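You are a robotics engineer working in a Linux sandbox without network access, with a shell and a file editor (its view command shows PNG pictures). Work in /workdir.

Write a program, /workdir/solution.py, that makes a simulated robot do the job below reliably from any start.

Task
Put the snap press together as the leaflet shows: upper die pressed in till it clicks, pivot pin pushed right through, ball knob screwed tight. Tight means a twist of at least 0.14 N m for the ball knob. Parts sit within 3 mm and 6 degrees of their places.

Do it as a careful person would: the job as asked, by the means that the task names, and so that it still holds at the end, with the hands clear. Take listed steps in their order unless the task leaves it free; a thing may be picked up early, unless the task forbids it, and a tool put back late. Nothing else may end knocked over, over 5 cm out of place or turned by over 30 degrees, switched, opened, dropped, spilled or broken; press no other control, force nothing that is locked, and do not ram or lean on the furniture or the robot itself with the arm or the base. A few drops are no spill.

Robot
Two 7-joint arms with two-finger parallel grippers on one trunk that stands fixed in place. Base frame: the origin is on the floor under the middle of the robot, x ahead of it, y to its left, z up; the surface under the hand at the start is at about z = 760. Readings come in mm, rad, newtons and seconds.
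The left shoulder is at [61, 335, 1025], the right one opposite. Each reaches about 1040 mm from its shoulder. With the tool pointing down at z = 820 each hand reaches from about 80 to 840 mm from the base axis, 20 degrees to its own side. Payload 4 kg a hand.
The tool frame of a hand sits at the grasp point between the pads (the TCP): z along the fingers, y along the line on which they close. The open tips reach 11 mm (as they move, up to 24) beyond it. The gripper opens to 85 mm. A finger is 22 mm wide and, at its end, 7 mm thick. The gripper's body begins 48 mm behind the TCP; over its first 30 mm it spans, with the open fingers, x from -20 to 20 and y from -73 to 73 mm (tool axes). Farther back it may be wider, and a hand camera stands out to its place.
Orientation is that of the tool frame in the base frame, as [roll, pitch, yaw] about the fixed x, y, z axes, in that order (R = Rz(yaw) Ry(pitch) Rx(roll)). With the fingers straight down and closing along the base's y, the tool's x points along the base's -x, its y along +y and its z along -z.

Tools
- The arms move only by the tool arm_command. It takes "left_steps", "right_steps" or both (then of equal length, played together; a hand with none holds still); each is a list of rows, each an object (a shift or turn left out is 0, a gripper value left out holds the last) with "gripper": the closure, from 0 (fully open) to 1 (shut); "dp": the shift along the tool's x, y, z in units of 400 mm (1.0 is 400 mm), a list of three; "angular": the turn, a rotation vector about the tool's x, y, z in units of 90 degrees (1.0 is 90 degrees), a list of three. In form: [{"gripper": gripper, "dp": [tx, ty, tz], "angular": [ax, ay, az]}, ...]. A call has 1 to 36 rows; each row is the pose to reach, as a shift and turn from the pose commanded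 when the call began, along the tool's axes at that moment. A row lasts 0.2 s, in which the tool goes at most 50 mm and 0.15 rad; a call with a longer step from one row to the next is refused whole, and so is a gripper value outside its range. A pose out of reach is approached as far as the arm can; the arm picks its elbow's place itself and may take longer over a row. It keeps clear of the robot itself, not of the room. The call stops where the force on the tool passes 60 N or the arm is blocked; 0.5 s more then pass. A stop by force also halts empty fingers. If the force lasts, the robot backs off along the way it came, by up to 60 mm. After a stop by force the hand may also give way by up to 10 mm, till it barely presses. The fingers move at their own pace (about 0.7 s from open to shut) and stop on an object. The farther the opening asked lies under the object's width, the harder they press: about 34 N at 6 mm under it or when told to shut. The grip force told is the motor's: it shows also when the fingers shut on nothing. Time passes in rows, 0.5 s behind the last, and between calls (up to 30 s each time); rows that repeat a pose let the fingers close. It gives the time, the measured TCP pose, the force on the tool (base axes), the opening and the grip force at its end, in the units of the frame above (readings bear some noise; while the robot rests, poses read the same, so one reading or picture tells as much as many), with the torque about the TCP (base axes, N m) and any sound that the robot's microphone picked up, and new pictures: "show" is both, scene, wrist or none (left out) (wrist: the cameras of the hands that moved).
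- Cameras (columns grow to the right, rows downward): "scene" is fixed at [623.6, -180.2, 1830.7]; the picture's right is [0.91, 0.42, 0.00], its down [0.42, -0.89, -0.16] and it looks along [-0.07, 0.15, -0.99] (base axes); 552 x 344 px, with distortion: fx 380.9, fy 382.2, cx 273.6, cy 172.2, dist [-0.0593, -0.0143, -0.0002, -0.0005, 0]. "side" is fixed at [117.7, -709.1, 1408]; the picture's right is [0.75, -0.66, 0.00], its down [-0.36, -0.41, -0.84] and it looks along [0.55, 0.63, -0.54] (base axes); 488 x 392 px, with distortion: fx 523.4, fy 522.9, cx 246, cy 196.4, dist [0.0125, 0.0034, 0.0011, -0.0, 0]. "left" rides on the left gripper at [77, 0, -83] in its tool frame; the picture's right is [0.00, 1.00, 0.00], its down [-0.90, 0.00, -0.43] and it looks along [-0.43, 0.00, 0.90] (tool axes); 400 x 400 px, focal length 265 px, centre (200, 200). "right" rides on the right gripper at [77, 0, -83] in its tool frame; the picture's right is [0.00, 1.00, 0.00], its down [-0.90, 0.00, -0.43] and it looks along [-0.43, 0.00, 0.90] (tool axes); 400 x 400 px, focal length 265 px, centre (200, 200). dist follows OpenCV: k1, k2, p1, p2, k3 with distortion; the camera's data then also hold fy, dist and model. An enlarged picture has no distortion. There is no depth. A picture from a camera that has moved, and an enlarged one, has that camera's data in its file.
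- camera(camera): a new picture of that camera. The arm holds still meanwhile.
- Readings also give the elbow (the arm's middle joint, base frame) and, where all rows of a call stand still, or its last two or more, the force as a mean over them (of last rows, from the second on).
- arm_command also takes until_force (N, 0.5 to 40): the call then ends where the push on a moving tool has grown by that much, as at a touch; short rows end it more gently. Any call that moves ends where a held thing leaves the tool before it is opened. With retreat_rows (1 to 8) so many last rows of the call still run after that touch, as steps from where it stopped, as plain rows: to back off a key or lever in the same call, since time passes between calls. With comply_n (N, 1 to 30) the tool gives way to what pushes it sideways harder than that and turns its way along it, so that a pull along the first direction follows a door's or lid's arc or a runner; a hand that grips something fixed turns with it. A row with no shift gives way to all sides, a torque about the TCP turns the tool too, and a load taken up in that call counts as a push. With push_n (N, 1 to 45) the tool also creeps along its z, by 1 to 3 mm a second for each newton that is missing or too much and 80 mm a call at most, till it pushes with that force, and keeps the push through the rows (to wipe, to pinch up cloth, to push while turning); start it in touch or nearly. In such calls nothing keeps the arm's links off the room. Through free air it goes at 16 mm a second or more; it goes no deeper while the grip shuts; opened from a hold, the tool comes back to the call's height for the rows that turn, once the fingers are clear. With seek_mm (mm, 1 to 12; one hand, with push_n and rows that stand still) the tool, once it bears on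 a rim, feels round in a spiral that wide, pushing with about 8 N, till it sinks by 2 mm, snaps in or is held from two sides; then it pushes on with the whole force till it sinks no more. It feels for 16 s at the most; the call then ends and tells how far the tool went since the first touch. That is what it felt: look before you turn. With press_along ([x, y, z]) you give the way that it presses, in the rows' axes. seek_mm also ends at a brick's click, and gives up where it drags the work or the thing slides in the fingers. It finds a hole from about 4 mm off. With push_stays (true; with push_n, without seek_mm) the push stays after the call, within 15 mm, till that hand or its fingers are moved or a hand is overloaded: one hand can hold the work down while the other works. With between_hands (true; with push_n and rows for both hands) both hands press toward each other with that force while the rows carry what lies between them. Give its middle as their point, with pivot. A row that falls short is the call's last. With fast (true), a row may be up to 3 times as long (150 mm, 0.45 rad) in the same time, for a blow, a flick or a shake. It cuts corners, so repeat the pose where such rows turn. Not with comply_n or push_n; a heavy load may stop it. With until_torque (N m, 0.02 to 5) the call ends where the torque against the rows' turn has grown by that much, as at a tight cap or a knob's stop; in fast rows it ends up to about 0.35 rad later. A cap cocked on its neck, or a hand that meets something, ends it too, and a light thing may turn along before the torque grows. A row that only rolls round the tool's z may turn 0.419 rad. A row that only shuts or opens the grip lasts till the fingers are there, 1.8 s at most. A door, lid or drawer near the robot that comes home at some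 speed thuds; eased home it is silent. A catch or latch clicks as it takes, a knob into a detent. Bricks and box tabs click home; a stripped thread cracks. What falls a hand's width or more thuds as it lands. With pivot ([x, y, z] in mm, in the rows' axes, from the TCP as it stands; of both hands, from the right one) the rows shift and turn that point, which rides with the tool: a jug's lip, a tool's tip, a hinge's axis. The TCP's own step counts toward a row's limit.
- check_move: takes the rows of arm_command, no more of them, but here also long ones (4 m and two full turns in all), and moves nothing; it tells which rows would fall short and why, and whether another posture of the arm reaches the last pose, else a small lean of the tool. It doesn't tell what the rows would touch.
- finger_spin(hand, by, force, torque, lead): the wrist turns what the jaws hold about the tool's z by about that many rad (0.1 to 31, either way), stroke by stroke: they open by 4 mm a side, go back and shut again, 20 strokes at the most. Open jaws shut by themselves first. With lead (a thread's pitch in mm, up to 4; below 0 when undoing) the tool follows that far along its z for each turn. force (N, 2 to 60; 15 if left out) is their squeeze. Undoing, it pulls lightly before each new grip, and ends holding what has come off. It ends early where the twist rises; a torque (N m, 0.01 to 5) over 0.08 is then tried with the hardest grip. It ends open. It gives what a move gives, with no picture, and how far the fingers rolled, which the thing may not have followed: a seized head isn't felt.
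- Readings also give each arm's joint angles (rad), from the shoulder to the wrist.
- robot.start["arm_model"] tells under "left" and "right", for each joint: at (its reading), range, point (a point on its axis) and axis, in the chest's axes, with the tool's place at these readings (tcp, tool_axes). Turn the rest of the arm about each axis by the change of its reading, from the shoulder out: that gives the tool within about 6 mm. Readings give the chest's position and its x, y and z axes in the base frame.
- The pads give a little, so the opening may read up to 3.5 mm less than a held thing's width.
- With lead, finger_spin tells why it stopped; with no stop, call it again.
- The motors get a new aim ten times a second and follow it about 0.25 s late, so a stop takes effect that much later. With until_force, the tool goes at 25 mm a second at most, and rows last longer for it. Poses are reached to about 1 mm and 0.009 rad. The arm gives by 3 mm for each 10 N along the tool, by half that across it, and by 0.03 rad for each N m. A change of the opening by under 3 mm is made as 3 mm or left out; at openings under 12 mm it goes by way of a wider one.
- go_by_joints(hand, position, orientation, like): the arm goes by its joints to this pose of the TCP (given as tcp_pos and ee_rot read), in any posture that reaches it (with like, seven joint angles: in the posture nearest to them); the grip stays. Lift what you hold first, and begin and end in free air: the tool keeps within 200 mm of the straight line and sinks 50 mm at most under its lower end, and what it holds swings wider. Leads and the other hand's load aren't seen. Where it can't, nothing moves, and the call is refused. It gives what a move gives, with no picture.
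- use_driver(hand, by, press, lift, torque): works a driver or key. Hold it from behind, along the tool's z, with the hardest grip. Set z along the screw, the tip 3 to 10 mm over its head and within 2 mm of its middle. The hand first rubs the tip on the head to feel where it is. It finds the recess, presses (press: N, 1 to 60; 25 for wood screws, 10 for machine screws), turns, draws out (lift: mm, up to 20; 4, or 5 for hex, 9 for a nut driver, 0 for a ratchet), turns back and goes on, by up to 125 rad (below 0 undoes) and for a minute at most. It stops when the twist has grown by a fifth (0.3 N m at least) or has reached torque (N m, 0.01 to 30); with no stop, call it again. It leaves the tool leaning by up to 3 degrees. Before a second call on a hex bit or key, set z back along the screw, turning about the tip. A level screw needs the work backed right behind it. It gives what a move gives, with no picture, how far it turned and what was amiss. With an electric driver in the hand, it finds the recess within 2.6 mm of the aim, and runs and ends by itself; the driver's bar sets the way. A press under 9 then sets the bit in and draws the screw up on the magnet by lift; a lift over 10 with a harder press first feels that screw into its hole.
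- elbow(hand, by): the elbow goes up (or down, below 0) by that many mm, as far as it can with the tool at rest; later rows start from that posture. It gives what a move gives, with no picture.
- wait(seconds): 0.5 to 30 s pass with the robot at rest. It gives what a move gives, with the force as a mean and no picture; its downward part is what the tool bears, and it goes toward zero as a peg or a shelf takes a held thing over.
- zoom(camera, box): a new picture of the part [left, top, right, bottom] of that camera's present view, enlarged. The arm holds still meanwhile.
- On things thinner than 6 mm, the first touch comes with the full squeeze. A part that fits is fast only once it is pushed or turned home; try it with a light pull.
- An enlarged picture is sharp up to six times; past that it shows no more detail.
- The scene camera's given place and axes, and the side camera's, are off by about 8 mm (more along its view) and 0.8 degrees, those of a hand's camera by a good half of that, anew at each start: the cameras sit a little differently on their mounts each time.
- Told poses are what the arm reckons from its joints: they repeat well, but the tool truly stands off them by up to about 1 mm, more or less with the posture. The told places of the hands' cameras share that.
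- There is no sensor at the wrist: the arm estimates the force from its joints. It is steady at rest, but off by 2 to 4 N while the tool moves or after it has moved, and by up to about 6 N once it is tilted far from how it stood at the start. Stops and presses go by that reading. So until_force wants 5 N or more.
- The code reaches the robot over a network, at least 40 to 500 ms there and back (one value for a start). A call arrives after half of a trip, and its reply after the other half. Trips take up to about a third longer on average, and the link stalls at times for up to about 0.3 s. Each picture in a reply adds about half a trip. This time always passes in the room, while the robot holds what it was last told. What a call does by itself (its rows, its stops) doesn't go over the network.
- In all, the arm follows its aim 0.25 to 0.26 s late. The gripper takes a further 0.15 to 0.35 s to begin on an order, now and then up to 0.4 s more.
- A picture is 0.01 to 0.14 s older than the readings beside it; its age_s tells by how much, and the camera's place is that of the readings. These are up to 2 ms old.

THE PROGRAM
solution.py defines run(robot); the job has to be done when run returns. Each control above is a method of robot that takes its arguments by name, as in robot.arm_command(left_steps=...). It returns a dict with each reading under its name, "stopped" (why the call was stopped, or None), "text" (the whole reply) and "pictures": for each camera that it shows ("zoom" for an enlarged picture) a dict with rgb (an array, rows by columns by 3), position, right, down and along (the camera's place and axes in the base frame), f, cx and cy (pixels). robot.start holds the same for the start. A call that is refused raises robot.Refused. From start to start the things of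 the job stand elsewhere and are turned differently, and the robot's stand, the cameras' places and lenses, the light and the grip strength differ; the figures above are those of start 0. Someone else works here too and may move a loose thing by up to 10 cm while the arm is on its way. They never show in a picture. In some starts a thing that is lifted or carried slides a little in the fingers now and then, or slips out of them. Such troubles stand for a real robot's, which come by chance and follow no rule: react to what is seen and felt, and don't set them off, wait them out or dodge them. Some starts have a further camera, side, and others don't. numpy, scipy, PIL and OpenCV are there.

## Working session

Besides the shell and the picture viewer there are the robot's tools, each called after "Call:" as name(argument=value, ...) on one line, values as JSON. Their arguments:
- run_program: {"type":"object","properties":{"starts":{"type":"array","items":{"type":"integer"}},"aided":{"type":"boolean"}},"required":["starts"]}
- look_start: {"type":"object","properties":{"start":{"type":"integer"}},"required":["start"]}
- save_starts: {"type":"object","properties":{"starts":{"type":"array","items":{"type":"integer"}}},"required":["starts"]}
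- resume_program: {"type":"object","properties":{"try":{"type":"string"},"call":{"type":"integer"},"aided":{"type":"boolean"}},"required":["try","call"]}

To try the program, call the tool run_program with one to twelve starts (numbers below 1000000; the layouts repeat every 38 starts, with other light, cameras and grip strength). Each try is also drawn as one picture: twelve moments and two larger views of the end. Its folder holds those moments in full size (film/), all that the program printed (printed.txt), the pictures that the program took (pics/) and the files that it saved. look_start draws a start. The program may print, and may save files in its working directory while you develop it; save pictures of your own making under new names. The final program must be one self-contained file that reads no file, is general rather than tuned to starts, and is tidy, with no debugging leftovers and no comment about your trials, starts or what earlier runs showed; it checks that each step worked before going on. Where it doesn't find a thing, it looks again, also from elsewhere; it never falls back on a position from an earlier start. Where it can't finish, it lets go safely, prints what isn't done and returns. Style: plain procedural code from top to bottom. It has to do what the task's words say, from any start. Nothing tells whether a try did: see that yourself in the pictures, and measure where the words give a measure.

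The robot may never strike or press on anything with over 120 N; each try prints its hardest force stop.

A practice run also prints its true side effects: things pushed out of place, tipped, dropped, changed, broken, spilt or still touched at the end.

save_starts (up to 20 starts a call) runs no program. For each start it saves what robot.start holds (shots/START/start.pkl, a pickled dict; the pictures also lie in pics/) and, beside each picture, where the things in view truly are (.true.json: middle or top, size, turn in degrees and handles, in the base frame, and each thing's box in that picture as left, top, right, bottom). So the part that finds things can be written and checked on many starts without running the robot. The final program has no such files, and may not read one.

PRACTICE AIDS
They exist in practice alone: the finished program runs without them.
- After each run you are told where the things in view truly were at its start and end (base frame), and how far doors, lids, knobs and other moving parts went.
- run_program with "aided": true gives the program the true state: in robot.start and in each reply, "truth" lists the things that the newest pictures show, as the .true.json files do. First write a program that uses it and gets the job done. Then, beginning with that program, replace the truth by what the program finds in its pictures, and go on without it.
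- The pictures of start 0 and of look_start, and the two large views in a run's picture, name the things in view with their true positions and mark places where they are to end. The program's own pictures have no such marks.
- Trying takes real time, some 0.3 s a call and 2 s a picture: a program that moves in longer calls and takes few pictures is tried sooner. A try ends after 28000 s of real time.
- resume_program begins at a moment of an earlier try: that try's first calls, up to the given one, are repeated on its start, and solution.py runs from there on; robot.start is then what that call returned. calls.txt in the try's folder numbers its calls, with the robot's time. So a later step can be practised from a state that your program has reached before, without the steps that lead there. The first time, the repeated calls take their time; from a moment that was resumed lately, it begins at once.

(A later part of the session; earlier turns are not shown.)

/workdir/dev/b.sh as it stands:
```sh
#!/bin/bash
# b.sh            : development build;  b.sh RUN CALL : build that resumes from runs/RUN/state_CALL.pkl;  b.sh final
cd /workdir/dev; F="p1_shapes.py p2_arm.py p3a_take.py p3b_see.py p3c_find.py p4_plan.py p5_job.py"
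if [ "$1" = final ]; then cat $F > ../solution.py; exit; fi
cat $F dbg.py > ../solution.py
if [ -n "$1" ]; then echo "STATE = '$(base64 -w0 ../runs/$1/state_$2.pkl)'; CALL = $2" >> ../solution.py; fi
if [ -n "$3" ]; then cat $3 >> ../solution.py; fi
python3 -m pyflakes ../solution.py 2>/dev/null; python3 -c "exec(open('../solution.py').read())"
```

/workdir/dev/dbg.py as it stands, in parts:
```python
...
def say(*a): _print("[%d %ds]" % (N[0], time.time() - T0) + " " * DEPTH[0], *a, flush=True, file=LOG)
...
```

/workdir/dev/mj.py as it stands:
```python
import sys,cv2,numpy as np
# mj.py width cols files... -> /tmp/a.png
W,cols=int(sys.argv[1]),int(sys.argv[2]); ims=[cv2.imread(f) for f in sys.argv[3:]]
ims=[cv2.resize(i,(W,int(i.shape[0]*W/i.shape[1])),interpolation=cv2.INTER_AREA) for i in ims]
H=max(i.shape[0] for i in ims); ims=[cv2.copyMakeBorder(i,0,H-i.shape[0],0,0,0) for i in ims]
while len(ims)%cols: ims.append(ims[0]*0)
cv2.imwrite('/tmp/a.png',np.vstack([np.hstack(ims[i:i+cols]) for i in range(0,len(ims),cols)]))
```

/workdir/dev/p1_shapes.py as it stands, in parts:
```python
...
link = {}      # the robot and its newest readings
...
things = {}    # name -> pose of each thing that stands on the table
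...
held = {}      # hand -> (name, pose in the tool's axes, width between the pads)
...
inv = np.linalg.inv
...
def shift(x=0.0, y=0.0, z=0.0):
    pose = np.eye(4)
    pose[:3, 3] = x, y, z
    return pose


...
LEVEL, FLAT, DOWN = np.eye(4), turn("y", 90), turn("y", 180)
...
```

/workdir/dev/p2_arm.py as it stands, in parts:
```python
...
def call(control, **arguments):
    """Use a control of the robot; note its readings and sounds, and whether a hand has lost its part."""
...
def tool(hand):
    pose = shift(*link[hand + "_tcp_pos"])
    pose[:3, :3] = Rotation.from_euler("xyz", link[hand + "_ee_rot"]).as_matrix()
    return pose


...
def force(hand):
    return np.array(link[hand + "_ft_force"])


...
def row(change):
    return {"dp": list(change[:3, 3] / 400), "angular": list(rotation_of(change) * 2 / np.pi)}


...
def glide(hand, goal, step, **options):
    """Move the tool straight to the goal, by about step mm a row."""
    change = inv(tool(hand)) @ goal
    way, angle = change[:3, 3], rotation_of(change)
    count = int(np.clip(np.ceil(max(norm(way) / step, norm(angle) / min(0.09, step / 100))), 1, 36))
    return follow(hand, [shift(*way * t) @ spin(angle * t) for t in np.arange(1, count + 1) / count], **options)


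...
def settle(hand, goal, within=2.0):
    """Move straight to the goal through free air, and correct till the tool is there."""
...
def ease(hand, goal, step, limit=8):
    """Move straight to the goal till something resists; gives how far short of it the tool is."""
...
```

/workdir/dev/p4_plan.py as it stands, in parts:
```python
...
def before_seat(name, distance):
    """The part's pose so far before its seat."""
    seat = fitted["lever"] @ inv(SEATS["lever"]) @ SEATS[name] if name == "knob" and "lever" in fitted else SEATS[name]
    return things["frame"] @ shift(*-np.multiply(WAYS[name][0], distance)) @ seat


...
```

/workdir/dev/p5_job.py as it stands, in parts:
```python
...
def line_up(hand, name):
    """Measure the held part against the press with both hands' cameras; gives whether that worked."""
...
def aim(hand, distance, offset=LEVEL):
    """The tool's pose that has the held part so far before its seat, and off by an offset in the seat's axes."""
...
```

```bash
cd /workdir/runs; cut -c1-260 037_start51/log.txt
```

```text
[262 0s] ===== ram
[274 17s]  v01_r_ram [771.  209.5 812.5] z[0. 0. 1.] sup 0.94 truth [770.0, 209.0, 812.0] y-76.0 t180
[274 17s]  examine ram [770. 204. 812.] True
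[274 18s]  plan left shank slope 29 cost 0.6 35
[281 28s]  last_look left ram [-1.34 -0.95  0.22]
[285 32s]  ease l went 30.9 short 1.18 F [ 2.87  3.57 -1.4 ]
[290 36s]  grip left ram 24.8 -> 16.0 [ 3.6 -3.9 -0.2]
[329 97s]  v02_m_ram moved [-0.1  -0.4   0.85] [ 0.  -0.2  0. ] sup [0.97 0.7  0.95] [0.87 0.93 0.91] frame moved [-0.1  0.4] 
[334 102s]  truth [675.0, -59.0, 996.0] y3.0 t180 truth [676.0, -90.0, 872.0] y-87.0 t0 -87.34378406608306 92.33313927499805
[339 110s]  probe 0.0 0.0 0 from [-0.47 -0.22  1.04] 0.0 [ 0. -0.] to [ 0.14  0.08 -2.62] 0.0 [ 0.  -0.2] F [0.  0.1 4.7] True
[344 117s]  probe 0.0 0.0 0 from [-0.73 -0.39  0.88] -0.0 [0.3 0.2] to [-0.24  0.46 -2.81] 0.0 [ 0.2 -0.2] F [-1.93 -0.51  6.2 ] False
[348 123s]  probe 0.5 0.0 0 from [ 0.6  -0.02  1.08] -0.4 [-0.2  0.2] to [ 0.32  0.84 -2.91] 0.2 [ 0.  -0.6] F [-2.17  0.7   5.7 ] False
[352 129s]  probe -0.5 0.0 0 from [-0.14  0.6   1.62] 0.1 [-0.  -0.3] to [-0.14  0.67 -2.76] 0.2 [-0.2 -0. ] F [ 0.59 -0.12  6.  ] False
[355 135s]  probe 0.0 0.5 0 from [0.08 0.73 1.11] 0.0 [-0.1  0.1] to [-0.39  0.28 -2.66] 0.1 [-0.1 -0. ] F [1.68 1.83 5.7 ] True
[357 140s]  probe 0.0 -0.5 0 from [-0.69 -0.43  0.85] 0.2 [ 0.3 -0. ] to [-0.46 -0.39 -2.87] 0.2 [-0.  0.] F [-0.75 -1.06  6.6 ] False
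[362 148s]  probe 1.0 0.0 0 from [1.09 0.51 1.14] -0.2 [-0. -0.] to [ 1.11  0.54 -2.78] -0.0 [-0.1 -0.3] F [-2.51 -0.08  5.6 ] False
[366 156s]  probe -1.0 0.0 0 from [-1.09 -0.18  1.44] -0.3 [-0.1 -0. ] to [-0.84  0.11 -2.57] 0.4 [ 0.3 -0.3] F [ 0.6  -2.03  5.8 ] False
[371 164s]  probe 0.0 1.0 0 from [0.29 0.78 0.93] -0.2 [-0.1  0.4] to [-0.61  0.67 -2.75] -0.0 [ 0.4 -0. ] F [-0.74 -0.86  5.3 ] False
[374 170s]  probe 0.0 -1.0 0 from [-0.15 -1.01  1.43] 0.4 [-0.   0.4] to [ 0.16 -0.86 -6.61] -0.2 [ 0.1 -0.2] F [-0.3  -0.09 -0.5 ] False
[377 175s]  probe 1.6 0.0 0 from [ 1.48 -0.36  1.18] -0.1 [-0.2  0.2] to [ 2.54 -0.37  0.26] -0.0 [-0.3 -0.1] F [-0.92 -0.46  3.4 ] True
[381 182s]  probe 0.0 1.6 0 from [0.48 1.43 1.21] -0.1 [-0.3  0.1] to [0.93 1.85 0.32] 0.1 [-0.1 -0.3] F [-0.29  0.21  1.9 ] True
[387 189s]  probe 0.0 0.0 1 from [-0.81  0.08  0.24] 1.4 [-0.2 -0. ] to [ 0.34  0.38 -2.99] 0.9 [ 0.1 -0.6] F [ 0.47 -0.62  7.8 ] False
[391 194s]  probe 0.0 0.0 1 from [0.17 0.15 0.88] 1.0 [ 0.1 -0.1] to [ 0.82  0.35 -2.77] 0.9 [-0.2  0. ] F [-0.28  0.52  7.5 ] False
[397 202s]  probe 0.0 0.0 -1 from [ 0.65 -0.38  1.61] -1.0 [-0.3  0.1] to [-0.09 -0.46 -2.74] -1.0 [ 0.2 -0.1] F [0.05 1.2  3.8 ] True
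[401 208s]  probe 0.0 0.0 -1 from [ 0.09 -0.69  0.88] -1.2 [-0.1  0.2] to [ 0.37  0.46 -2.96] -1.1 [ 0.  -0.7] F [ 0.63 -3.63  5.3 ] False
[404 213s]  probe 0.0 0.0 2 from [-0.3  -0.71  1.16] 2.1 [-0.1  0.2] to [-0.15  0.42 -2.87] 2.0 [ 0.3 -0.3] F [ 0.15 -0.91  7.3 ] False
[407 219s]  probe 0.0 0.0 -2 from [-0.18  0.2   1.74] -2.0 [ 0.1 -0. ] to [-0.15  0.43 -2.87] -2.0 [ 0.2 -0.3] F [-0.62 -0.27  6.4 ] False
[413 227s]  probe 0.0 0.0 -2 from [-0.17  0.23  1.02] -2.1 [ 0.  -0.3] to [-0.08  0.26 -2.54] -1.9 [-0.2 -0.4] F [0.8  0.07 7.2 ] False
[417 234s]  probe 0.0 0.0 -3 from [-0.48 -0.28  1.24] -2.8 [ 0. -0.] to [ 0.44  0.24 -2.74] -2.9 [-0.  -0.1] F [-0.73 -0.66  5.  ] True
[432 259s]  v03_m_ram moved [ 0.23 -0.13 -0.23] [-0.   0.2  0. ] sup [0.98 0.91 0.92] [0.82 0.86 0.94] frame moved [-0.  -0.1] 
```

```bash
cd /workdir/dev; cat > x10.py <<'E'


class Done(Exception): pass
def set_in(hand, name):
    link["verbose"] = 0
    line_up(hand, name)
    def tipxy():
        P = inv(before_seat(name, 47.8)) @ tool(hand) @ held[hand][1]; return P[:3, 3]
    def F(f0): return things["frame"][:3, :3].T @ (force(hand) - f0)
    def start(x, y):
        settle(hand, aim(hand, 49, shift(x, y)), 1); f0 = force(hand)
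        glide(hand, aim(hand, 44.5, shift(x, y)), 1, until_force=8); say("start", x, y, tipxy(), F(f0)); return f0
    settle(hand, aim(hand, 86), 0.6)
    ease(hand, aim(hand, 49), 3)
    pts = [(0, .6), (.8, 0), (-.6, .4), (.6, .6), (0, 0)]
    for x, y in pts[:4]:
        f0 = start(x, y); P = []
        for a, b in ((2.8, 0), (-2.8, 0), (0, 2.8), (0, -2.8)):
            glide(hand, aim(hand, 46.0, shift(x + a, y + b)), 1); P.append(tipxy()); say("  side", a, b, tipxy(), F(f0))
        c = (P[0][0] + P[1][0]) / 2, (P[2][1] + P[3][1]) / 2
        say("  centre", np.array(c))
        for k in range(5):
            settle(hand, aim(hand, 46.3, shift(*c)), 0.5); a = tipxy()
            glide(hand, aim(hand, 41, shift(*c)), 1, until_force=8); say("  probe", a, tipxy(), F(f0))
            if tipxy()[2] < -4.5: break
    for mm, n in ((2, 8), (3, 8)):
      for x, y in pts[:4]:
        f0 = start(x, y)
        r = call("arm_command", **{hand + "_steps": [row(LEVEL)] * 2}, push_n=n, seek_mm=mm, press_along=list(np.array((0, 0, -1.)) @ tool(hand)[:3, :3]))
        say("  seek", mm, tipxy(), F(f0), str(r["stopped"])[:70])
        if tipxy()[2] < -4.5:
            ease(hand, aim(hand, 37), 1, 10); say("  on", tipxy(), F(f0))
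    settle(hand, aim(hand, 49), 0.5); settle(hand, aim(hand, 86), 0.6)
    line_up(hand, name)
    raise Done
_r2 = run
def run(robot):
    try: _r2(robot)
    except Done: pass
E
./b.sh 034_start51 261 x10.py
```

```text
(no output)
```

Call:
resume_program(try="034_start51", call=261, aided=true)

```text
start 51: the program ran to its end; ended at 837 s after 257 calls; force stops 0; side effects: press ram is still touched; picture: runs/038_start51/film.png
truly, at the start (base frame, mm): snap press frame middle [676.0, -90.0, 872.0], turned -87.0 degrees; lower die middle [759.0, 158.0, 786.0], turned -94.0 degrees; return spring middle [586.0, 178.0, 776.0], turned 46.0 degrees; square ram middle [763.0, 203.0, 812.0], turned -94.0 degrees; press lever middle [405.0, -191.0, 768.0], turned 64.0 degrees; pivot pin middle [701.0, -276.0, 778.0], turned -69.0 degrees; upper die middle [642.0, 72.0, 772.0], turned -127.0 degrees; ball knob middle [756.0, 113.0, 804.0], turned -94.0 degrees; lever rest middle [473.0, -222.0, 768.0], turned -108.0 degrees
truly, at the end (base frame, mm): snap press frame middle [676.0, -90.0, 872.0], turned -87.0 degrees; lower die middle [674.0, -60.0, 801.0], turned -100.0 degrees; return spring middle [676.0, -59.0, 928.0], turned -28.0 degrees; square ram middle [674.0, -59.0, 996.0], turned 3.0 degrees; press lever middle [405.0, -191.0, 768.0], turned 64.0 degrees; pivot pin middle [701.0, -276.0, 778.0], turned -69.0 degrees; upper die middle [642.0, 72.0, 772.0], turned -127.0 degrees; ball knob middle [793.0, 121.0, 804.0], turned -169.0 degrees; pin cradle middle [709.0, -273.0, 769.0], turned -69.0 degrees; die rack middle [782.0, 165.0, 779.0], turned -76.0 degrees; lever rest middle [473.0, -222.0, 768.0], turned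 -108.0 degrees; snap press leaflet middle [960.0, 50.0, 893.0], turned -108.0 degrees
```

```bash
cd /workdir/runs; cut -c1-200 038_start51/log.txt | grep -v STOPPED
```

```text
[262 0s] ===== ram
[274 18s]  v01_r_ram [771.  209.5 812.4] z[-0.  0.  1.] sup 0.94 truth [770.0, 209.0, 812.0] y-76.0 t180
[274 18s]  examine ram [770. 204. 812.] True
[274 19s]  plan left shank slope 29 cost 0.6 35
[281 31s]  last_look left ram [-0.93 -1.07  0.35]
[285 35s]  ease l went 31.4 short 0.73 F [ 2.36  3.4  -0.4 ]
[287 37s]  grip left ram 24.8 -> 16.0 [ 2.6 -2.6  0.4]
[326 106s]  v02_m_ram moved [ 0.53 -0.23 -0.22] [ 0. -0.  0.] sup [1.   0.84 0.92] [0.78 0.93 0.89] frame moved [-0.3  0.4] 
[334 119s]  start 0 0.6 [ 0.97  0.49 -2.67] [ 0.28 -0.31  3.7 ]
[335 121s]    side 2.8 0 [ 1.98  0.56 -2.68] [-2.74 -0.78  1.7 ]
[336 124s]    side -2.8 0 [-0.73  0.33 -0.77] [2.61 0.18 1.8 ]
[337 126s]    side 0 2.8 [-0.48  1.07 -1.67] [ 0.62 -3.93  4.1 ]
[338 129s]    side 0 -2.8 [-0.26  0.43 -2.63] [0.83 0.76 1.9 ]
[338 129s]    centre [0.62 0.75]
[344 137s]    probe [ 0.57  0.95 -1.91] [ 0.98  0.8  -2.8 ] [-1.62 -2.52  6.2 ]
[349 144s]    probe [ 0.54  0.57 -1.46] [ 0.71  0.94 -2.87] [-1.65 -3.12  7.2 ]
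[355 153s]    probe [ 0.36  0.9  -1.47] [ 1.17  0.9  -2.9 ] [-2.12 -2.4   6.6 ]
[361 162s]    probe [ 0.94  0.87 -1.21] [ 0.67  0.78 -2.53] [ 0.24 -1.21  7.  ]
[367 170s]    probe [ 0.75  0.29 -2.01] [ 0.48  0.9  -2.83] [-2.14 -0.6   8.1 ]
[370 176s]  start 0.8 0 [ 0.7  -0.57 -2.68] [0.52 0.48 2.3 ]
[371 178s]    side 2.8 0 [ 1.06  0.14 -3.17] [-3.88 -1.62  1.  ]
[372 180s]    side -2.8 0 [ 0.34 -0.21 -1.56] [ 1.43  0.64 -0.2 ]
[373 182s]    side 0 2.8 [ 1.    1.25 -1.44] [-0.74 -3.07  3.7 ]
[374 184s]    side 0 -2.8 [ 1.2  -1.04 -1.78] [ 0.1 -0.  -0.1]
[374 184s]    centre [0.7 0.1]
[380 192s]    probe [ 1.53  0.53 -1.26] [ 0.9  -0.53 -4.07] [0.44 0.78 0.2 ]
[386 199s]    probe [ 0.99 -0.1  -2.04] [ 0.51 -0.58 -6.14] [-0.62 -0.47  0.5 ]
[389 203s]  start -0.6 0.4 [-0.26 -0.03 -2.74] [ 1.05 -1.15  1.5 ]
[390 206s]    side 2.8 0 [ 1.96  1.04 -2.28] [-0.8  -2.27  0.6 ]
[391 209s]    side -2.8 0 [-0.89 -0.21 -0.34] [ 3.9  -2.18  0.51]
[392 211s]    side 0 2.8 [-1.09  1.3  -0.79] [ 3.73 -5.87  2.31]
[393 214s]    side 0 -2.8 [-0.37  0.32 -2.36] [ 3.87 -0.58  2.51]
[393 214s]    centre [0.53 0.81]
[399 224s]    probe [ 0.85  1.37 -0.41] [ 0.97  0.83 -2.82] [ 1.33 -1.46  6.8 ]
[405 232s]    probe [ 0.13  0.68 -2.74] [ 0.91  0.78 -2.83] [ 0.19 -4.41  7.1 ]
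[411 239s]    probe [ 1.71  0.71 -1.15] [ 0.87  1.05 -2.87] [ 0.17 -2.71  7.3 ]
[417 247s]    probe [ 0.6   1.26 -1.51] [ 0.71  0.98 -2.83] [ 0.16 -2.91  6.4 ]
[423 255s]    probe [ 0.58  0.84 -0.96] [ 0.84  0.89 -2.67] [-0.09 -1.89  5.  ]
[427 259s]  start 0.6 0.6 [ 1.29  1.03 -2.31] [ 0.19 -0.11  1.  ]
[428 261s]    side 2.8 0 [ 1.97  0.48 -1.88] [-0.34  1.22 -0.7 ]
[429 262s]    side -2.8 0 [-0.52  0.91 -1.56] [1.07 1.65 1.6 ]
[430 264s]    side 0 2.8 [ 0.03  1.32 -1.71] [-1.37 -3.54  2.8 ]
[431 266s]    side 0 -2.8 [ 0.86 -0.15 -2.31] [-1.23  1.66  1.2 ]
[431 266s]    centre [0.72 0.58]
[437 272s]    probe [-0.06  0.19 -2.21] [ 0.46  0.96 -2.76] [-3.18  0.65  8.2 ]
[443 279s]    probe [-0.36  0.99 -0.51] [ 0.87  0.99 -2.8 ] [-1.5   0.17  7.  ]
[449 286s]    probe [ 0.58  0.82 -1.4 ] [ 0.85  0.67 -2.63] [-1.26 -1.14  6.9 ]
[455 297s]    probe [ 2.22  0.33 -1.88] [ 1.87  0.07 -2.64] [-2.25  1.21  4.5 ]
[461 305s]    probe [ 0.71  0.68 -1.53] [ 0.82  0.7  -2.74] [-1.16  1.06  7.4 ]
[467 313s]  start 0 0.6 [ 0.36  0.7  -2.98] [0.43 0.78 3.8 ]
[468 320s]    seek 2 [  1.2   -0.37 -12.02] [-0.15  1.11  3.7 ] stopped in row 2 (left hand): it sank and bears again, or is held from
[469 322s]    on [  0.61  -0.2  -11.37] [ 0.83 -1.54  0.5 ]
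[473 326s]  start 0.8 0 [ 0.77  0.19 -2.67] [ 0.69 -0.23  0.9 ]
[474 346s]    seek 2 [  1.02   0.02 -13.1 ] [-0.25 -1.09  1.6 ] stopped in row 2 (left hand): it sank and bears again, or is held from
[475 348s]    on [  0.48  -0.06 -11.64] [ 1.69 -0.38 -2.3 ]
[477 352s]  start -0.6 0.4 [-0.25  0.02 -2.68] [-1.32  1.86  2.3 ]
[478 386s]    seek 2 [-0.27 -0.89 -2.77] [ 0.89  2.17 10.9 ] None
[483 395s]  start 0.6 0.6 [ 0.45  0.86 -2.91] [-0.56 -1.18  1.3 ]
[484 406s]    seek 2 [  0.75   0.36 -12.2 ] [-0.2   2.31  5.3 ] stopped in row 2 (left hand): it sank and bears again, or is held from
[485 408s]    on [  0.77  -0.15 -11.71] [-1.36  0.96  2.4 ]
[489 413s]  start 0 0.6 [ 0.13  0.98 -3.02] [-0.58  0.53  2.5 ]
[490 427s]    seek 3 [  1.11  -0.08 -11.88] [-0.49  2.53  3.5 ] stopped in row 2 (left hand): it sank and bears again, or is held from
[491 431s]    on [  0.42   0.4  -11.38] [ 0.6  -0.13 -0.2 ]
[493 435s]  start 0.8 0 [ 1.37  0.15 -3.08] [ 0.25 -1.11  2.9 ]
[494 444s]    seek 3 [  0.11   0.44 -12.08] [1.3  0.14 4.8 ] stopped in row 2 (left hand): it sank and bears again, or is held from
[495 446s]    on [  0.35  -0.47 -11.74] [ 0.08 -0.4   4.1 ]
[497 450s]  start -0.6 0.4 [-0.45  1.08 -2.95] [ 0.97 -0.74  1.7 ]
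[498 463s]    seek 3 [  0.67   0.47 -12.5 ] [0.7  2.27 5.5 ] stopped in row 2 (left hand): it sank and bears again, or is held from
[499 465s]    on [  0.46  -0.33 -11.41] [ 2.09 -0.29  1.1 ]
[501 469s]  start 0.6 0.6 [ 0.97  1.01 -3.24] [0.05 1.1  2.7 ]
[502 478s]    seek 3 [  0.79  -0.32 -12.24] [0.34 0.99 6.2 ] stopped in row 2 (left hand): it sank and bears again, or is held from
[503 480s]    on [  0.51  -0.25 -11.64] [1.06 1.35 2.4 ]
[518 509s]  v03_m_ram moved [ 0.68 -0.36 -0.18] [-0.   0.2  0. ] sup [0.97 0.86 0.95] [0.92 0.88 0.96] frame moved [-0.  -0.1] 
```

```bash
cd /workdir/runs; show(){ awk -F'[][ ]' -v a=$2 -v b=$3 '$2>=a && $2<=b' 034_start$1/log.txt | cut -c1-${4:-200}; echo; }; show 55 290 580 | grep -v "ease" ; show 55 440 552 | grep ease | tail -5; show 76 425 575; show 76 790 835; grep -h -A8 "grip " 034_start*/log.txt | grep "_m_" | grep -v None | awk '{s=$0; gsub(/[][]/," ",s); split(s,a," "); if (a[5]^2+a[6]^2+a[7]^2>6 || a[8]^2+a[9]^2+a[10]^2>10) print a[3],a[5],a[6],a[7],"|",a[8],a[9],a[10]}' | tr '\n' ';'
```

```text
[317 668s]  v11_m_ram moved [-0.59  0.02  0.42] [-2.3 -0.7  4.3] sup [0.99 0.9  0.91] [0.93 0.86 0.87] frame moved [0.1 0.2] 
[418 860s]  v12_m_ram moved [-0.8   0.03  1.42] [-2.1  0.3  3.9] sup [0.99 0.77 0.76] [0.9  0.82 0.88] frame moved [0.1 0.3] 
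[517 1026s]  v13_m_ram moved [-0.36  0.04 -0.07] [-1.8  0.1  2.3] sup [0.98 0.9  0.9 ] [0.96 0.88 0.89] frame moved [-0.2 -0. ] 
[540 1063s]  v14_m_ram None sup [0.08 0.26] [0.51 0.84] frame moved [0. 0.] 
[552 1082s]  v15_m_ram None sup [0.11 0.26 0.38 0.16] [0.51 0.84 0.78 0.77] frame moved [0. 0.] 
[552 1082s] PRINT ram: the ram isn't in its place
[552 1082s] ===== recover
[565 1106s]  v16_m_spring moved [ 0.52 -3.35 -4.38] [ 0.7  1.4 -0. ] sup [0.64 0.69] [0.78 0.83] frame moved [-0.3  0.6] 
[578 1125s]  v17_m_spring moved [ 0.8  -3.02 -4.35] [1.4 1.2 0. ] sup [0.61 0.65 0.67 0.61] [0.78 0.83 0.85 0.8 ] frame moved [-0.2 -0.4] 
[578 1125s] PRINT ram: the spring isn't in its place
[578 1125s] ===== recover

[472 943s]  ease l went 5.1 short 3.87 F [-0.04 -1.48  3.1 ]
[478 953s]  ease l went 3.4 short 4.33 F [ 0.93 -1.8   4.6 ]
[484 962s]  ease l went 3.9 short 3.90 F [-1.62 -2.64  1.8 ]
[490 972s]  ease l went 5.2 short 3.83 F [-0.69 -1.22  3.3 ]
[496 984s]  ease l went 4.1 short 4.01 F [ 0.12 -0.99  3.3 ]
[444 981s]  v15_m_upperdie moved [ 2.64 -0.33  0.13] [ 0.  -1.4 -0.5] sup [0.23 0.92 0.86] [0.89 0.7  0.72] frame moved [-0.9  1. ] 
[456 1014s]  STOPPED arm_command stopped in row 8 (left hand): the arm was blocked; the commanded pose is now the measured one
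[456 1014s]  press l 40 z 982.7 [ 2.6 -2.3]
[457 1022s]  STOPPED arm_command stopped in row 8 (left hand): the arm was blocked; the commanded pose is now the measured one
[457 1022s]  press l 40 z 982.5 [ 3.5 -2.2]
[457 1022s]  hold_down left 40 True [-2.2  2.6  3.5] slope 45
[469 1063s]  ease r went 5.9 short 1.50 F [ 1.22  0.85 -3.7 ]
[471 1073s]  press r 12 z 2.1 [  5.3 -11.3]
[472 1078s]  press r 17 z 6.1 [  9.5 -16.3]
[473 1084s]  press r 2 z 0.0 [ 2.8 -3.8]
[497 1143s]  v16_m_upperdie moved [-0.89  0.43 -1.87] [ 0.2 -3.2  0.4] sup [0.96 0.95 0.94] [0.89 0.89 0.84] frame moved [0.5 0.1] 
[508 1173s]  STOPPED arm_command stopped in row 8 (left hand): the arm was blocked; the commanded pose is now the measured one
[508 1173s]  press l 40 z 982.6 [ 0.8 -1.2]
[509 1182s]  STOPPED arm_command stopped in row 8 (left hand): the arm was blocked; the commanded pose is now the measured one
[509 1182s]  press l 40 z 982.0 [ 3.4 -1.5]
[509 1182s]  hold_down left 40 True [-0.7  2.3  3.4] slope 45
[520 1222s]  press r 12 z 4.4 [  7.2 -12.4]
[521 1228s]  press r 2 z -3.3 [ 3.4 -1.9]
[545 1285s]  v17_m_upperdie moved [-0.42 -0.14  0.36] [0.  0.1 0.2] sup [0.95 0.99 0.95] [0.88 0.99 0.84] frame moved [ 0.1 -0.2] 
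[554 1315s]  STOPPED arm_command stopped in row 8 (left hand): the arm was blocked; the commanded pose is now the measured one
[554 1315s]  press l 40 z 982.5 [ 2.4 -2.1]
[555 1324s]  STOPPED arm_command stopped in row 8 (left hand): the arm was blocked; the commanded pose is now the measured one
[555 1324s]  press l 40 z 982.2 [ 4.3 -2.8]
[555 1324s]  hold_down left 40 True [-0.5  2.2  4.3] slope 45
[566 1368s]  press r 12 z 3.1 [  8.3 -12.8]
[567 1373s]  press r 2 z -2.8 [ 3.3 -1.7]
[570 1381s] PRINT upper die: the upper die didn't go in
[570 1381s] ===== recover

[792 1907s]  last_look left pin [ 1.65  0.6  -0.05]
[800 1915s]  grip left pin 26.9 -> 17.6 [0.  1.4 0.7]
[801 1917s]  STOPPED arm_command stopped in row 4 (left hand): the held thing left the tool; the commanded pose is now the measured one
[801 1917s] PRINT pin: the pin slipped out of the fingers
[801 1917s] ===== recover
[802 1918s]  STOPPED arm_command stopped in row 1 (left hand): the held thing left the tool; the commanded pose is now the measured one
[825 1953s]  v25_m_lever moved [ 0.6  0.4 -0. ] [ 0.1  0.  -0. ] sup [0.96 0.97] [0.87 0.93] frame moved [0.1 0.5] 
[825 1953s]  check lever -0.33 d[ 0.25 -0.71 -0.33] tilt[-0.2  0. ] yaw 0.1 truth [654.0, -192.0, 974.0] y126.0 t0
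[825 1953s] ===== pin
[831 1963s]  v26_r_pin [ 642.  -330.7  772.3] z[-0.68  0.73 -0.03] sup 0.70 truth [643.0, -328.0, 779.0] y-140.0 t116
[833 1969s]  v27_r_pin [ 642.  -328.8  779. ] z[-0.65  0.62 -0.44] sup 0.91 truth [643.0, -328.0, 779.0] y-140.0 t116
[833 1969s]  examine pin [ 651. -334.  785.] True
[833 1969s] PRINT pin: no hand can take the pin where it is
[833 1969s] ===== recover

v04_m_lowerdie 2.02 0.27 1.37 | -0.9 -0. -1.5;v40_m_knob 1.81 0.05 0.5 | -1.8 -3.6 -1.4;v05_m_lowerdie 5.12 -0.57 5.95 | -0.6 -0.4 -2.5;v08_m_spring -2.63 -0.41 0.73 | 0.3 -1.6 0.1;v24_m_lever 4.28 -0.2 -2.1 | 0.3 0.5 0.1;v16_m_ram -0.44 -0.8 -0.69 | -2.7 0.1 -4.4;v25_m_lever 10.12 -0.2 7.21 | 0.3 7.8 -0.1;v28_m_pin 0.38 0.09 0.07 | -0.1 3.3 -0.;v05_m_lowerdie 3.07 0.4 4.74 | -0.5 -0.5 -0.1;v11_m_ram 0.07 -0.69 -0.91 | 0.8 0. 4.1;v20_m_lever 5.03 -0.64 1.27 | -0.3 3.1 -0.;v25_m_lever -4.64 0.32 2.03 | -0.8 0.7 0.3;v25_m_lever -0.03 0.07 -3.08 | -1.2 -0.1 -0.4;v26_m_lever -0.82 0.06 4.28 | -0.3 -0.3 0.1;v11_m_ram -0.59 0.02 0.42 | -2.3 -0.7 4.3;v08_m_lowerdie 2.19 0.54 -2.64 | 0.2 0.4 0.;v11_m_spring -2.1 0.12 4.27 | 0.1 2.4 0.1;v17_m_upperdie 0.2 -0.63 -2.81 | -1.6 -0. -0.3;v22_m_lever 2.66 -0.04 -1.47 | 1.2 -2. -0.7;v27_m_lever -1.25 -0.8 0.7 | 1.5 -10.5 0.;v36_m_pin 0.07 0.16 -0. | 0.3 -3.9 1.;v46_m_pin -2.02 -0.12 1.7 | 0.2 -0.9 0.;v07_m_spring 0.42 0.28 0.2 | -1.7 -5.9 -0.;v10_m_ram 1.23 0.07 0.23 | -0.8 0.6 5.9;v11_m_ram 0.33 0.22 0.47 | -3. -1.4 2.3;v15_m_upperdie 2.64 -0.33 0.13 | 0. -1.4 -0.5;v12_m_ram 0.56 -0.09 2.56 | 0.4 0.6 2.;v30_m_lever -1.28 -0.01 -2.68 | -0. 18.7 0.2;
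```

```bash
cd /workdir/runs; for s in 50 51 52 53 54 57 76 79; do echo "== $s: $(grep hold_down 034_start$s/log.txt | grep -v ' 10 ' | tail -1 | cut -d' ' -f3-)"; grep -B3 -A1 "heard: snap" 034_start$s/log.txt | grep -v stroke | grep "press r\|press l" | cut -d' ' -f3- | tr '\n' ';'; echo; done; python3 ../dev/mj.py 1200 1 034_start55/v14_m_ram.jpg 034_start76/v27_r_pin.jpg
```

```text
== 50:  hold_down left 40 True [-5.6  3.4 40.2] slope 48
 press r 12 z -1.1 [ 40.2 -11.8]; press r 17 z -0.6 [ 40.1 -18.7]; press r 22 z 0.6 [ 40.5 -22.9];
== 51:  hold_down right 40 True [-5.3 -3.5 39.9] slope 47
 press l 12 z -1.7 [-12.8  40.1]; press l 17 z -1.5 [-17.5  40.2]; press l 22 z -0.9 [-22.7  41.4]; press l 26 z 0.6 [-26.3  41.6];
== 52:  hold_down left 40 True [-5.   2.6 40.8] slope 47
 press l 40 z 981.4 [38.4 -0.2]; press l 40 z 981.3 [40.8 -0.2]; press r 12 z -0.4 [ 40.8 -15.1];
== 53:  hold_down right 40 True [-1.9 -4.4 40.5] slope 48
 press l 12 z -1.4 [-9.8 40.5]; press l 17 z -1.1 [-17.1  40.8]; press l 22 z -0.9 [-22.1  40.6]; press l 26 z 0.3 [-25.7  40.7];
== 54:  hold_down left 40 True [-6.4  3.8 40.3] slope 47
 press l 40 z 981.6 [38.9  3. ]; press l 40 z 981.3 [40.3  3. ]; press r 12 z -0.4 [ 40.6 -12.3];
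== 57:  hold_down right 40 True [-1.9 -0.6 41. ] slope 48
 press r 40 z 982.9 [ 0.7 41. ]; press l 12 z 0.4 [-13.1  41. ];
== 76:  hold_down left 40 True [-11.8  10.9  38.3] slope 46
 press r 12 z -1.0 [ 38.4 -12.3]; press r 17 z -0.7 [ 38.5 -17.4]; press r 22 z 0.3 [ 38.6 -21.7];
== 79:  hold_down right 40 True [-4.1 -3.4 40.1] slope 47
 press l 12 z -1.2 [-12.8  40.2]; press l 17 z -1.0 [-18.3  40.3]; press l 22 z 0.1 [-22.4  40.4];
```

View /tmp/a.png

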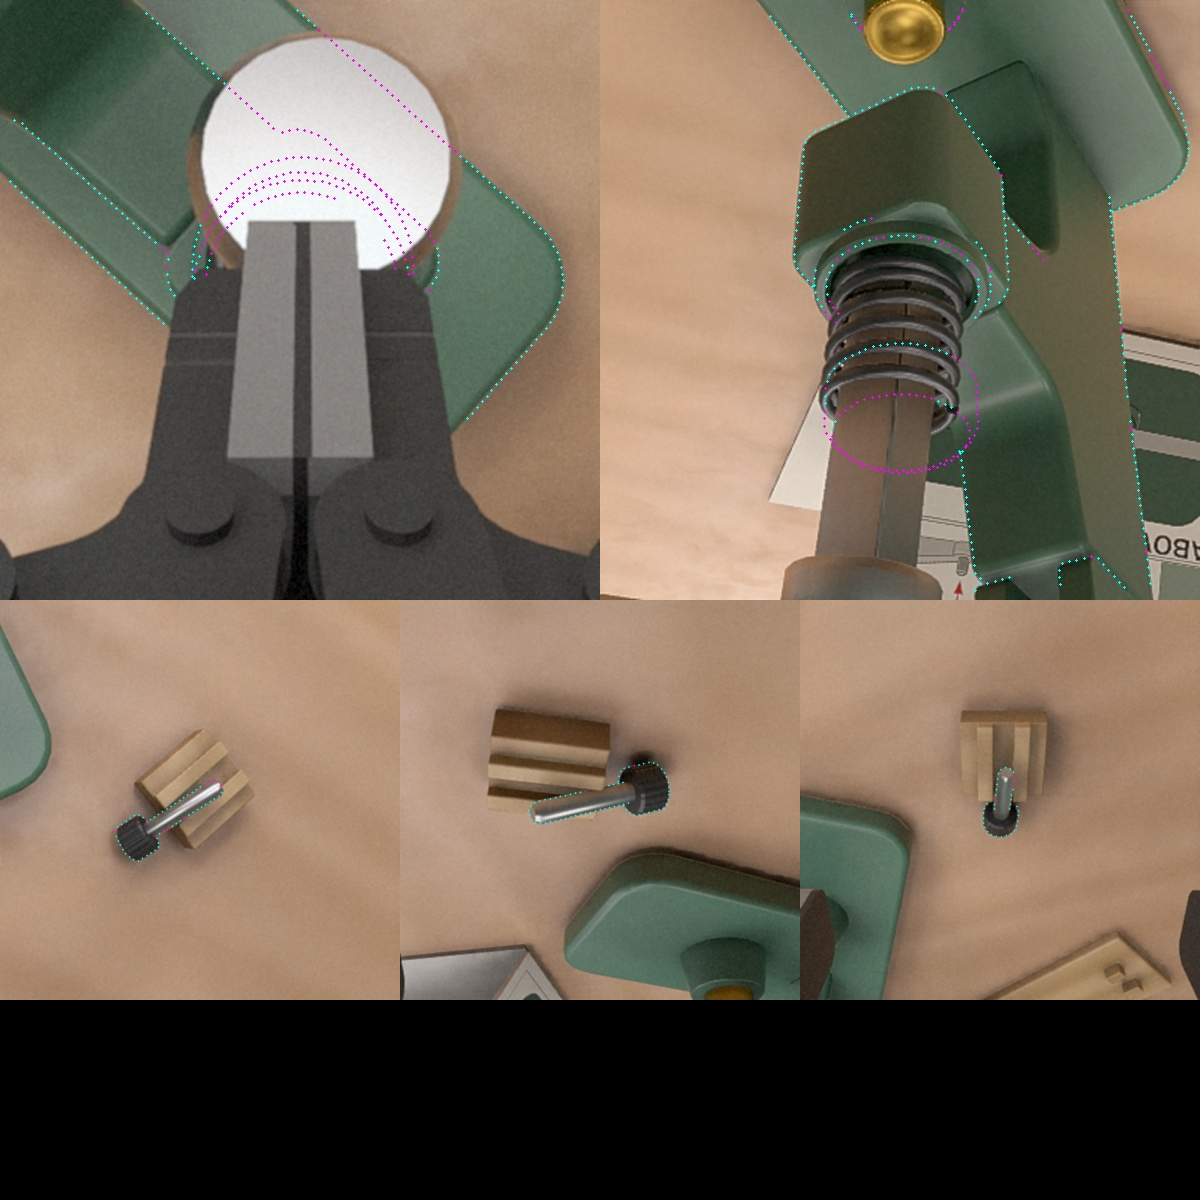

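```bash
cd /workdir/runs; show(){ awk -F'[][ ]' -v a=$2 -v b=$3 '$2>=a && $2<=b' 034_start$1/log.txt | cut -c1-${4:-250}; echo; }; show 52 995 1045; grep survey 034_start5[0-7]/log.txt 034_start7[69]/log.txt | grep -E "v0[12]_" | cut -c10-330; python3 ../dev/mj.py 800 2 034_start56/v02_survey.jpg 034_start52/$(ls 034_start52 | grep r_knob.jpg | head -1)
```

```text
[998 1956s]  v33_survey fra[ 567 -108  873] lea[835  -6 892] rac[634 139 773] res[ 378 -271  768] lower die:NONE spring:NONE ram:NONE upper die:NONE lever:NONE pin:NONE
[998 1956s]  novelties [array([714., -89.]), array([ 475., -144.]), array([667.,  85.])]
[1012 1972s]  v34_r_knob [712.6 -80.6 778.4] z[0. 0. 1.] sup 0.85 truth [713.0, -80.0, 777.0] y-128.0 t97
[1012 1972s]  examine knob [714. -89. 778.] True
[1012 1972s] PRINT knob: no hand can take the knob where it is
[1012 1972s] ===== recover
[1036 2003s]  v35_m_pin moved [-0.25  0.34  0.02] [-0.2  0.1 -0. ] sup [0.98 1.  ] [0.88 0.9 ] frame moved [0.1 0.7] lever d[-0.9  -0.39 -0.22] tilt[-0.2 -0. ] yaw 1.0 [0.86 0.85]
[1036 2003s]  check pin 0.41 d[ 0.66 -0.69  0.41] tilt[ 0.9 -0.7] yaw -0.1 truth [605.0, -67.0, 968.0] y50.0 t91
[1036 2003s] ===== knob
[1043 2013s]  v36_r_knob [712.1 -80.9 778.3] z[0. 0. 1.] sup 0.81 truth [713.0, -80.0, 777.0] y-128.0 t97
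[1043 2013s]  examine knob [713. -81. 778.] True
[1043 2013s] PRINT knob: no hand can take the knob where it is
[1043 2013s] ===== recover

50/log.txt:[13 84s] v01_survey lea[739 373 892] fra[673  15 872] kno[618 138 778] low[589 169 775] lev[ 764 -233  776] ram[561 200 812] spr[536 -97 776] pin[743 -87 778] upp[399 221 772] cra[751 -84 770] rac[588 165 773] res[ 600 -205  768]
50/log.txt:[58 196s] v02_survey fra[670   7 872] lea[736 367 892] kno[614 131 778] low[585 162 775] lev[ 762 -240  776] ram[557 193 812] spr[ 534 -105  776] pin[741 -95 778] upp[394 213 772] cra[748 -91 770] rac[584 158 773] res[ 598 -213  768]
51/log.txt:[13 66s] v01_survey lea[959  51 893] fra[676 -92 872] kno[763 111 778] low[760 156 775] lev[ 407 -197  768] ram[759 201 812] spr[582 174 776] pin[ 705 -278  778] upp[640  68 772] cra[ 712 -276  770] rac[757 156 773] res[ 476 -227  768]
51/log.txt:[65 181s] v02_survey fra[675 -89 872] lea[960  51 893] kno[765 114 778] low[762 159 775] lev[ 405 -190  768] ram[761 204 812] spr[584 179 776] pin[ 702 -275  778] upp[641  72 772] cra[ 710 -273  770] rac[759 159 773] res[ 474 -221  768]
52/log.txt:[11 88s] v01_survey lea[833 -21 893] fra[ 567 -132  872] kno[634  75 778] low[635 114 775] lev[ 290 -369  785] ram[637 154 812] spr[ 389 -114  775] pin[ 481 -312  778] upp[611   8 772] cra[ 489 -315  770] rac[635 109 773] res[ 371 -290  768]
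52/log.txt:[66 230s] v02_survey fra[ 572 -111  872] lea[835  -6 892] kno[636  99 778] low[636 138 775] lev[ 300 -352  776] ram[638 178 812] spr[396 -92 776] pin[ 492 -292  767] upp[614  31 772] rac[635 133 773] res[ 378 -271  768]
53/log.txt:[14 88s] v01_survey lea[728 289 893] fra[646  27 872] kno[528 221 778] low[499 249 775] lev[ 623 -209  776] ram[470 277 812] spr[537 -39 776] pin[ 800 -107  778] upp[384 123 772] cra[ 807 -102  770] rac[501 247 773] res[ 632 -248  768]
53/log.txt:[71 233s] v02_survey fra[649  39 872] lea[737 295 892] kno[534 234 778] low[505 261 775] lev[ 627 -200  777] ram[475 290 812] spr[541 -29 776] pin[ 805 -100  778] upp[389 135 772] cra[812 -95 770] rac[507 259 773] res[ 635 -239  768]
54/log.txt:[14 95s] v01_survey lea[958  84 893] fra[662 -16 872] kno[731 242 804] low[733 289 775] lev[ 465 -225  777] ram[730 332 813] spr[529  39 776] pin[500 -70 778] upp[620 205 772] cra[508 -73 770] rac[730 287 773] res[ 457 -203  768]
54/log.txt:[64 238s] v02_survey fra[663 -32 872] lea[959  72 892] kno[727 225 804] low[728 272 775] lev[ 470 -247  777] ram[723 316 813] spr[530  17 776] pin[503 -91 778] upp[616 186 772] cra[510 -94 770] rac[725 270 773] res[ 462 -225  768]
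55/log.txt:[16 94s] v01_survey lea[970  15 892] fra[ 675 -128  872] kno[752  75 778] low[709 144 775] lev[ 521 -280  784] ram[768 157 812] spr[557  91 776] pin[ 599 -315  778] upp[635 129 772] cra[ 606 -317  770] rac[757 115 773] res[ 519 -317  768]
55/log.txt:[64 224s] v02_survey fra[ 667 -139  872] lea[962   1 893] kno[745  64 778] low[703 133 775] lev[ 510 -294  785] ram[763 146 812] spr[551  82 776] pin[ 587 -326  778] upp[628 119 772] cra[ 595 -328  770] rac[749 103 773] res[ 507 -326  768]
56/log.txt:[12 87s] v01_survey lea[863  -6 893] fra[508 -94 872] kno[660  53 778] low[665 100 775] lev[ 327 -276  768] ram[670 145 812] spr[556 241 776] pin[581  92 784] upp[ 496 -257  772] rac[663 101 773] res[ 401 -296  768]
56/log.txt:[60 217s] v02_survey fra[509 -96 872] lea[865  -2 892] kno[659  53 778] low[663 101 775] lev[ 330 -281  768] ram[668 146 812] spr[553 240 776] pin[578  93 785] rac[662 102 773] res[ 404 -300  768]
57/log.txt:[14 97s] v01_survey lea[857 -11 893] fra[446 -35 872] kno[655  96 804] low[604 148 775] lev[ 375 -325  777] ram[654 189 812] spr[ 493 -210  776] pin[ 550 -355  778] upp[485 174 772] cra[ 557 -352  770] rac[654 143 773] res[ 380 -343  768]
57/log.txt:[69 224s] v02_survey fra[468 -25 872] lea[876  -3 893] kno[676 105 804] low[627 155 786] lev[ 397 -320  777] ram[676 198 812] spr[ 515 -200  776] pin[ 570 -345  778] upp[507 183 772] cra[ 577 -342  770] rac[676 150 773] res[ 400 -333  768]
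76/log.txt:[13 85s] v01_survey lea[900 -46 893] fra[ 628 -162  872] kno[690  18 778] low[648  92 786] lev[ 461 -216  785] ram[711 101 812] spr[475 -13 776] pin[ 643 -331  778] upp[573  89 772] cra[ 649 -336  770] rac[697  58 773] res[ 462 -233  768]
76/log.txt:[64 238s] v02_survey fra[ 633 -166  872] lea[905 -48 892] kno[694  14 778] low[652  88 786] lev[ 467 -222  777] ram[715  97 812] spr[478 -20 776] pin[ 650 -335  778] upp[577  84 772] cra[ 655 -340  770] rac[701  54 773] res[ 468 -238  768]
79/log.txt:[10 94s] v01_survey lea[964  45 893] fra[595  13 872] kno[767 147 778] low[761 194 775] lev[ 457 -224  777] ram[756 239 812] spr[491 -17 776] pin[ 627 -190  767] upp[644 211 772] rac[760 194 773] res[ 469 -222  768]
79/log.txt:[62 214s] v02_survey fra[587  18 872] lea[955  53 892] kno[757 153 778] low[752 200 775] lev[ 448 -220  777] ram[747 245 812] spr[481 -12 776] pin[ 618 -185  767] upp[634 217 772] rac[751 200 773] res[ 460 -217  768]
```

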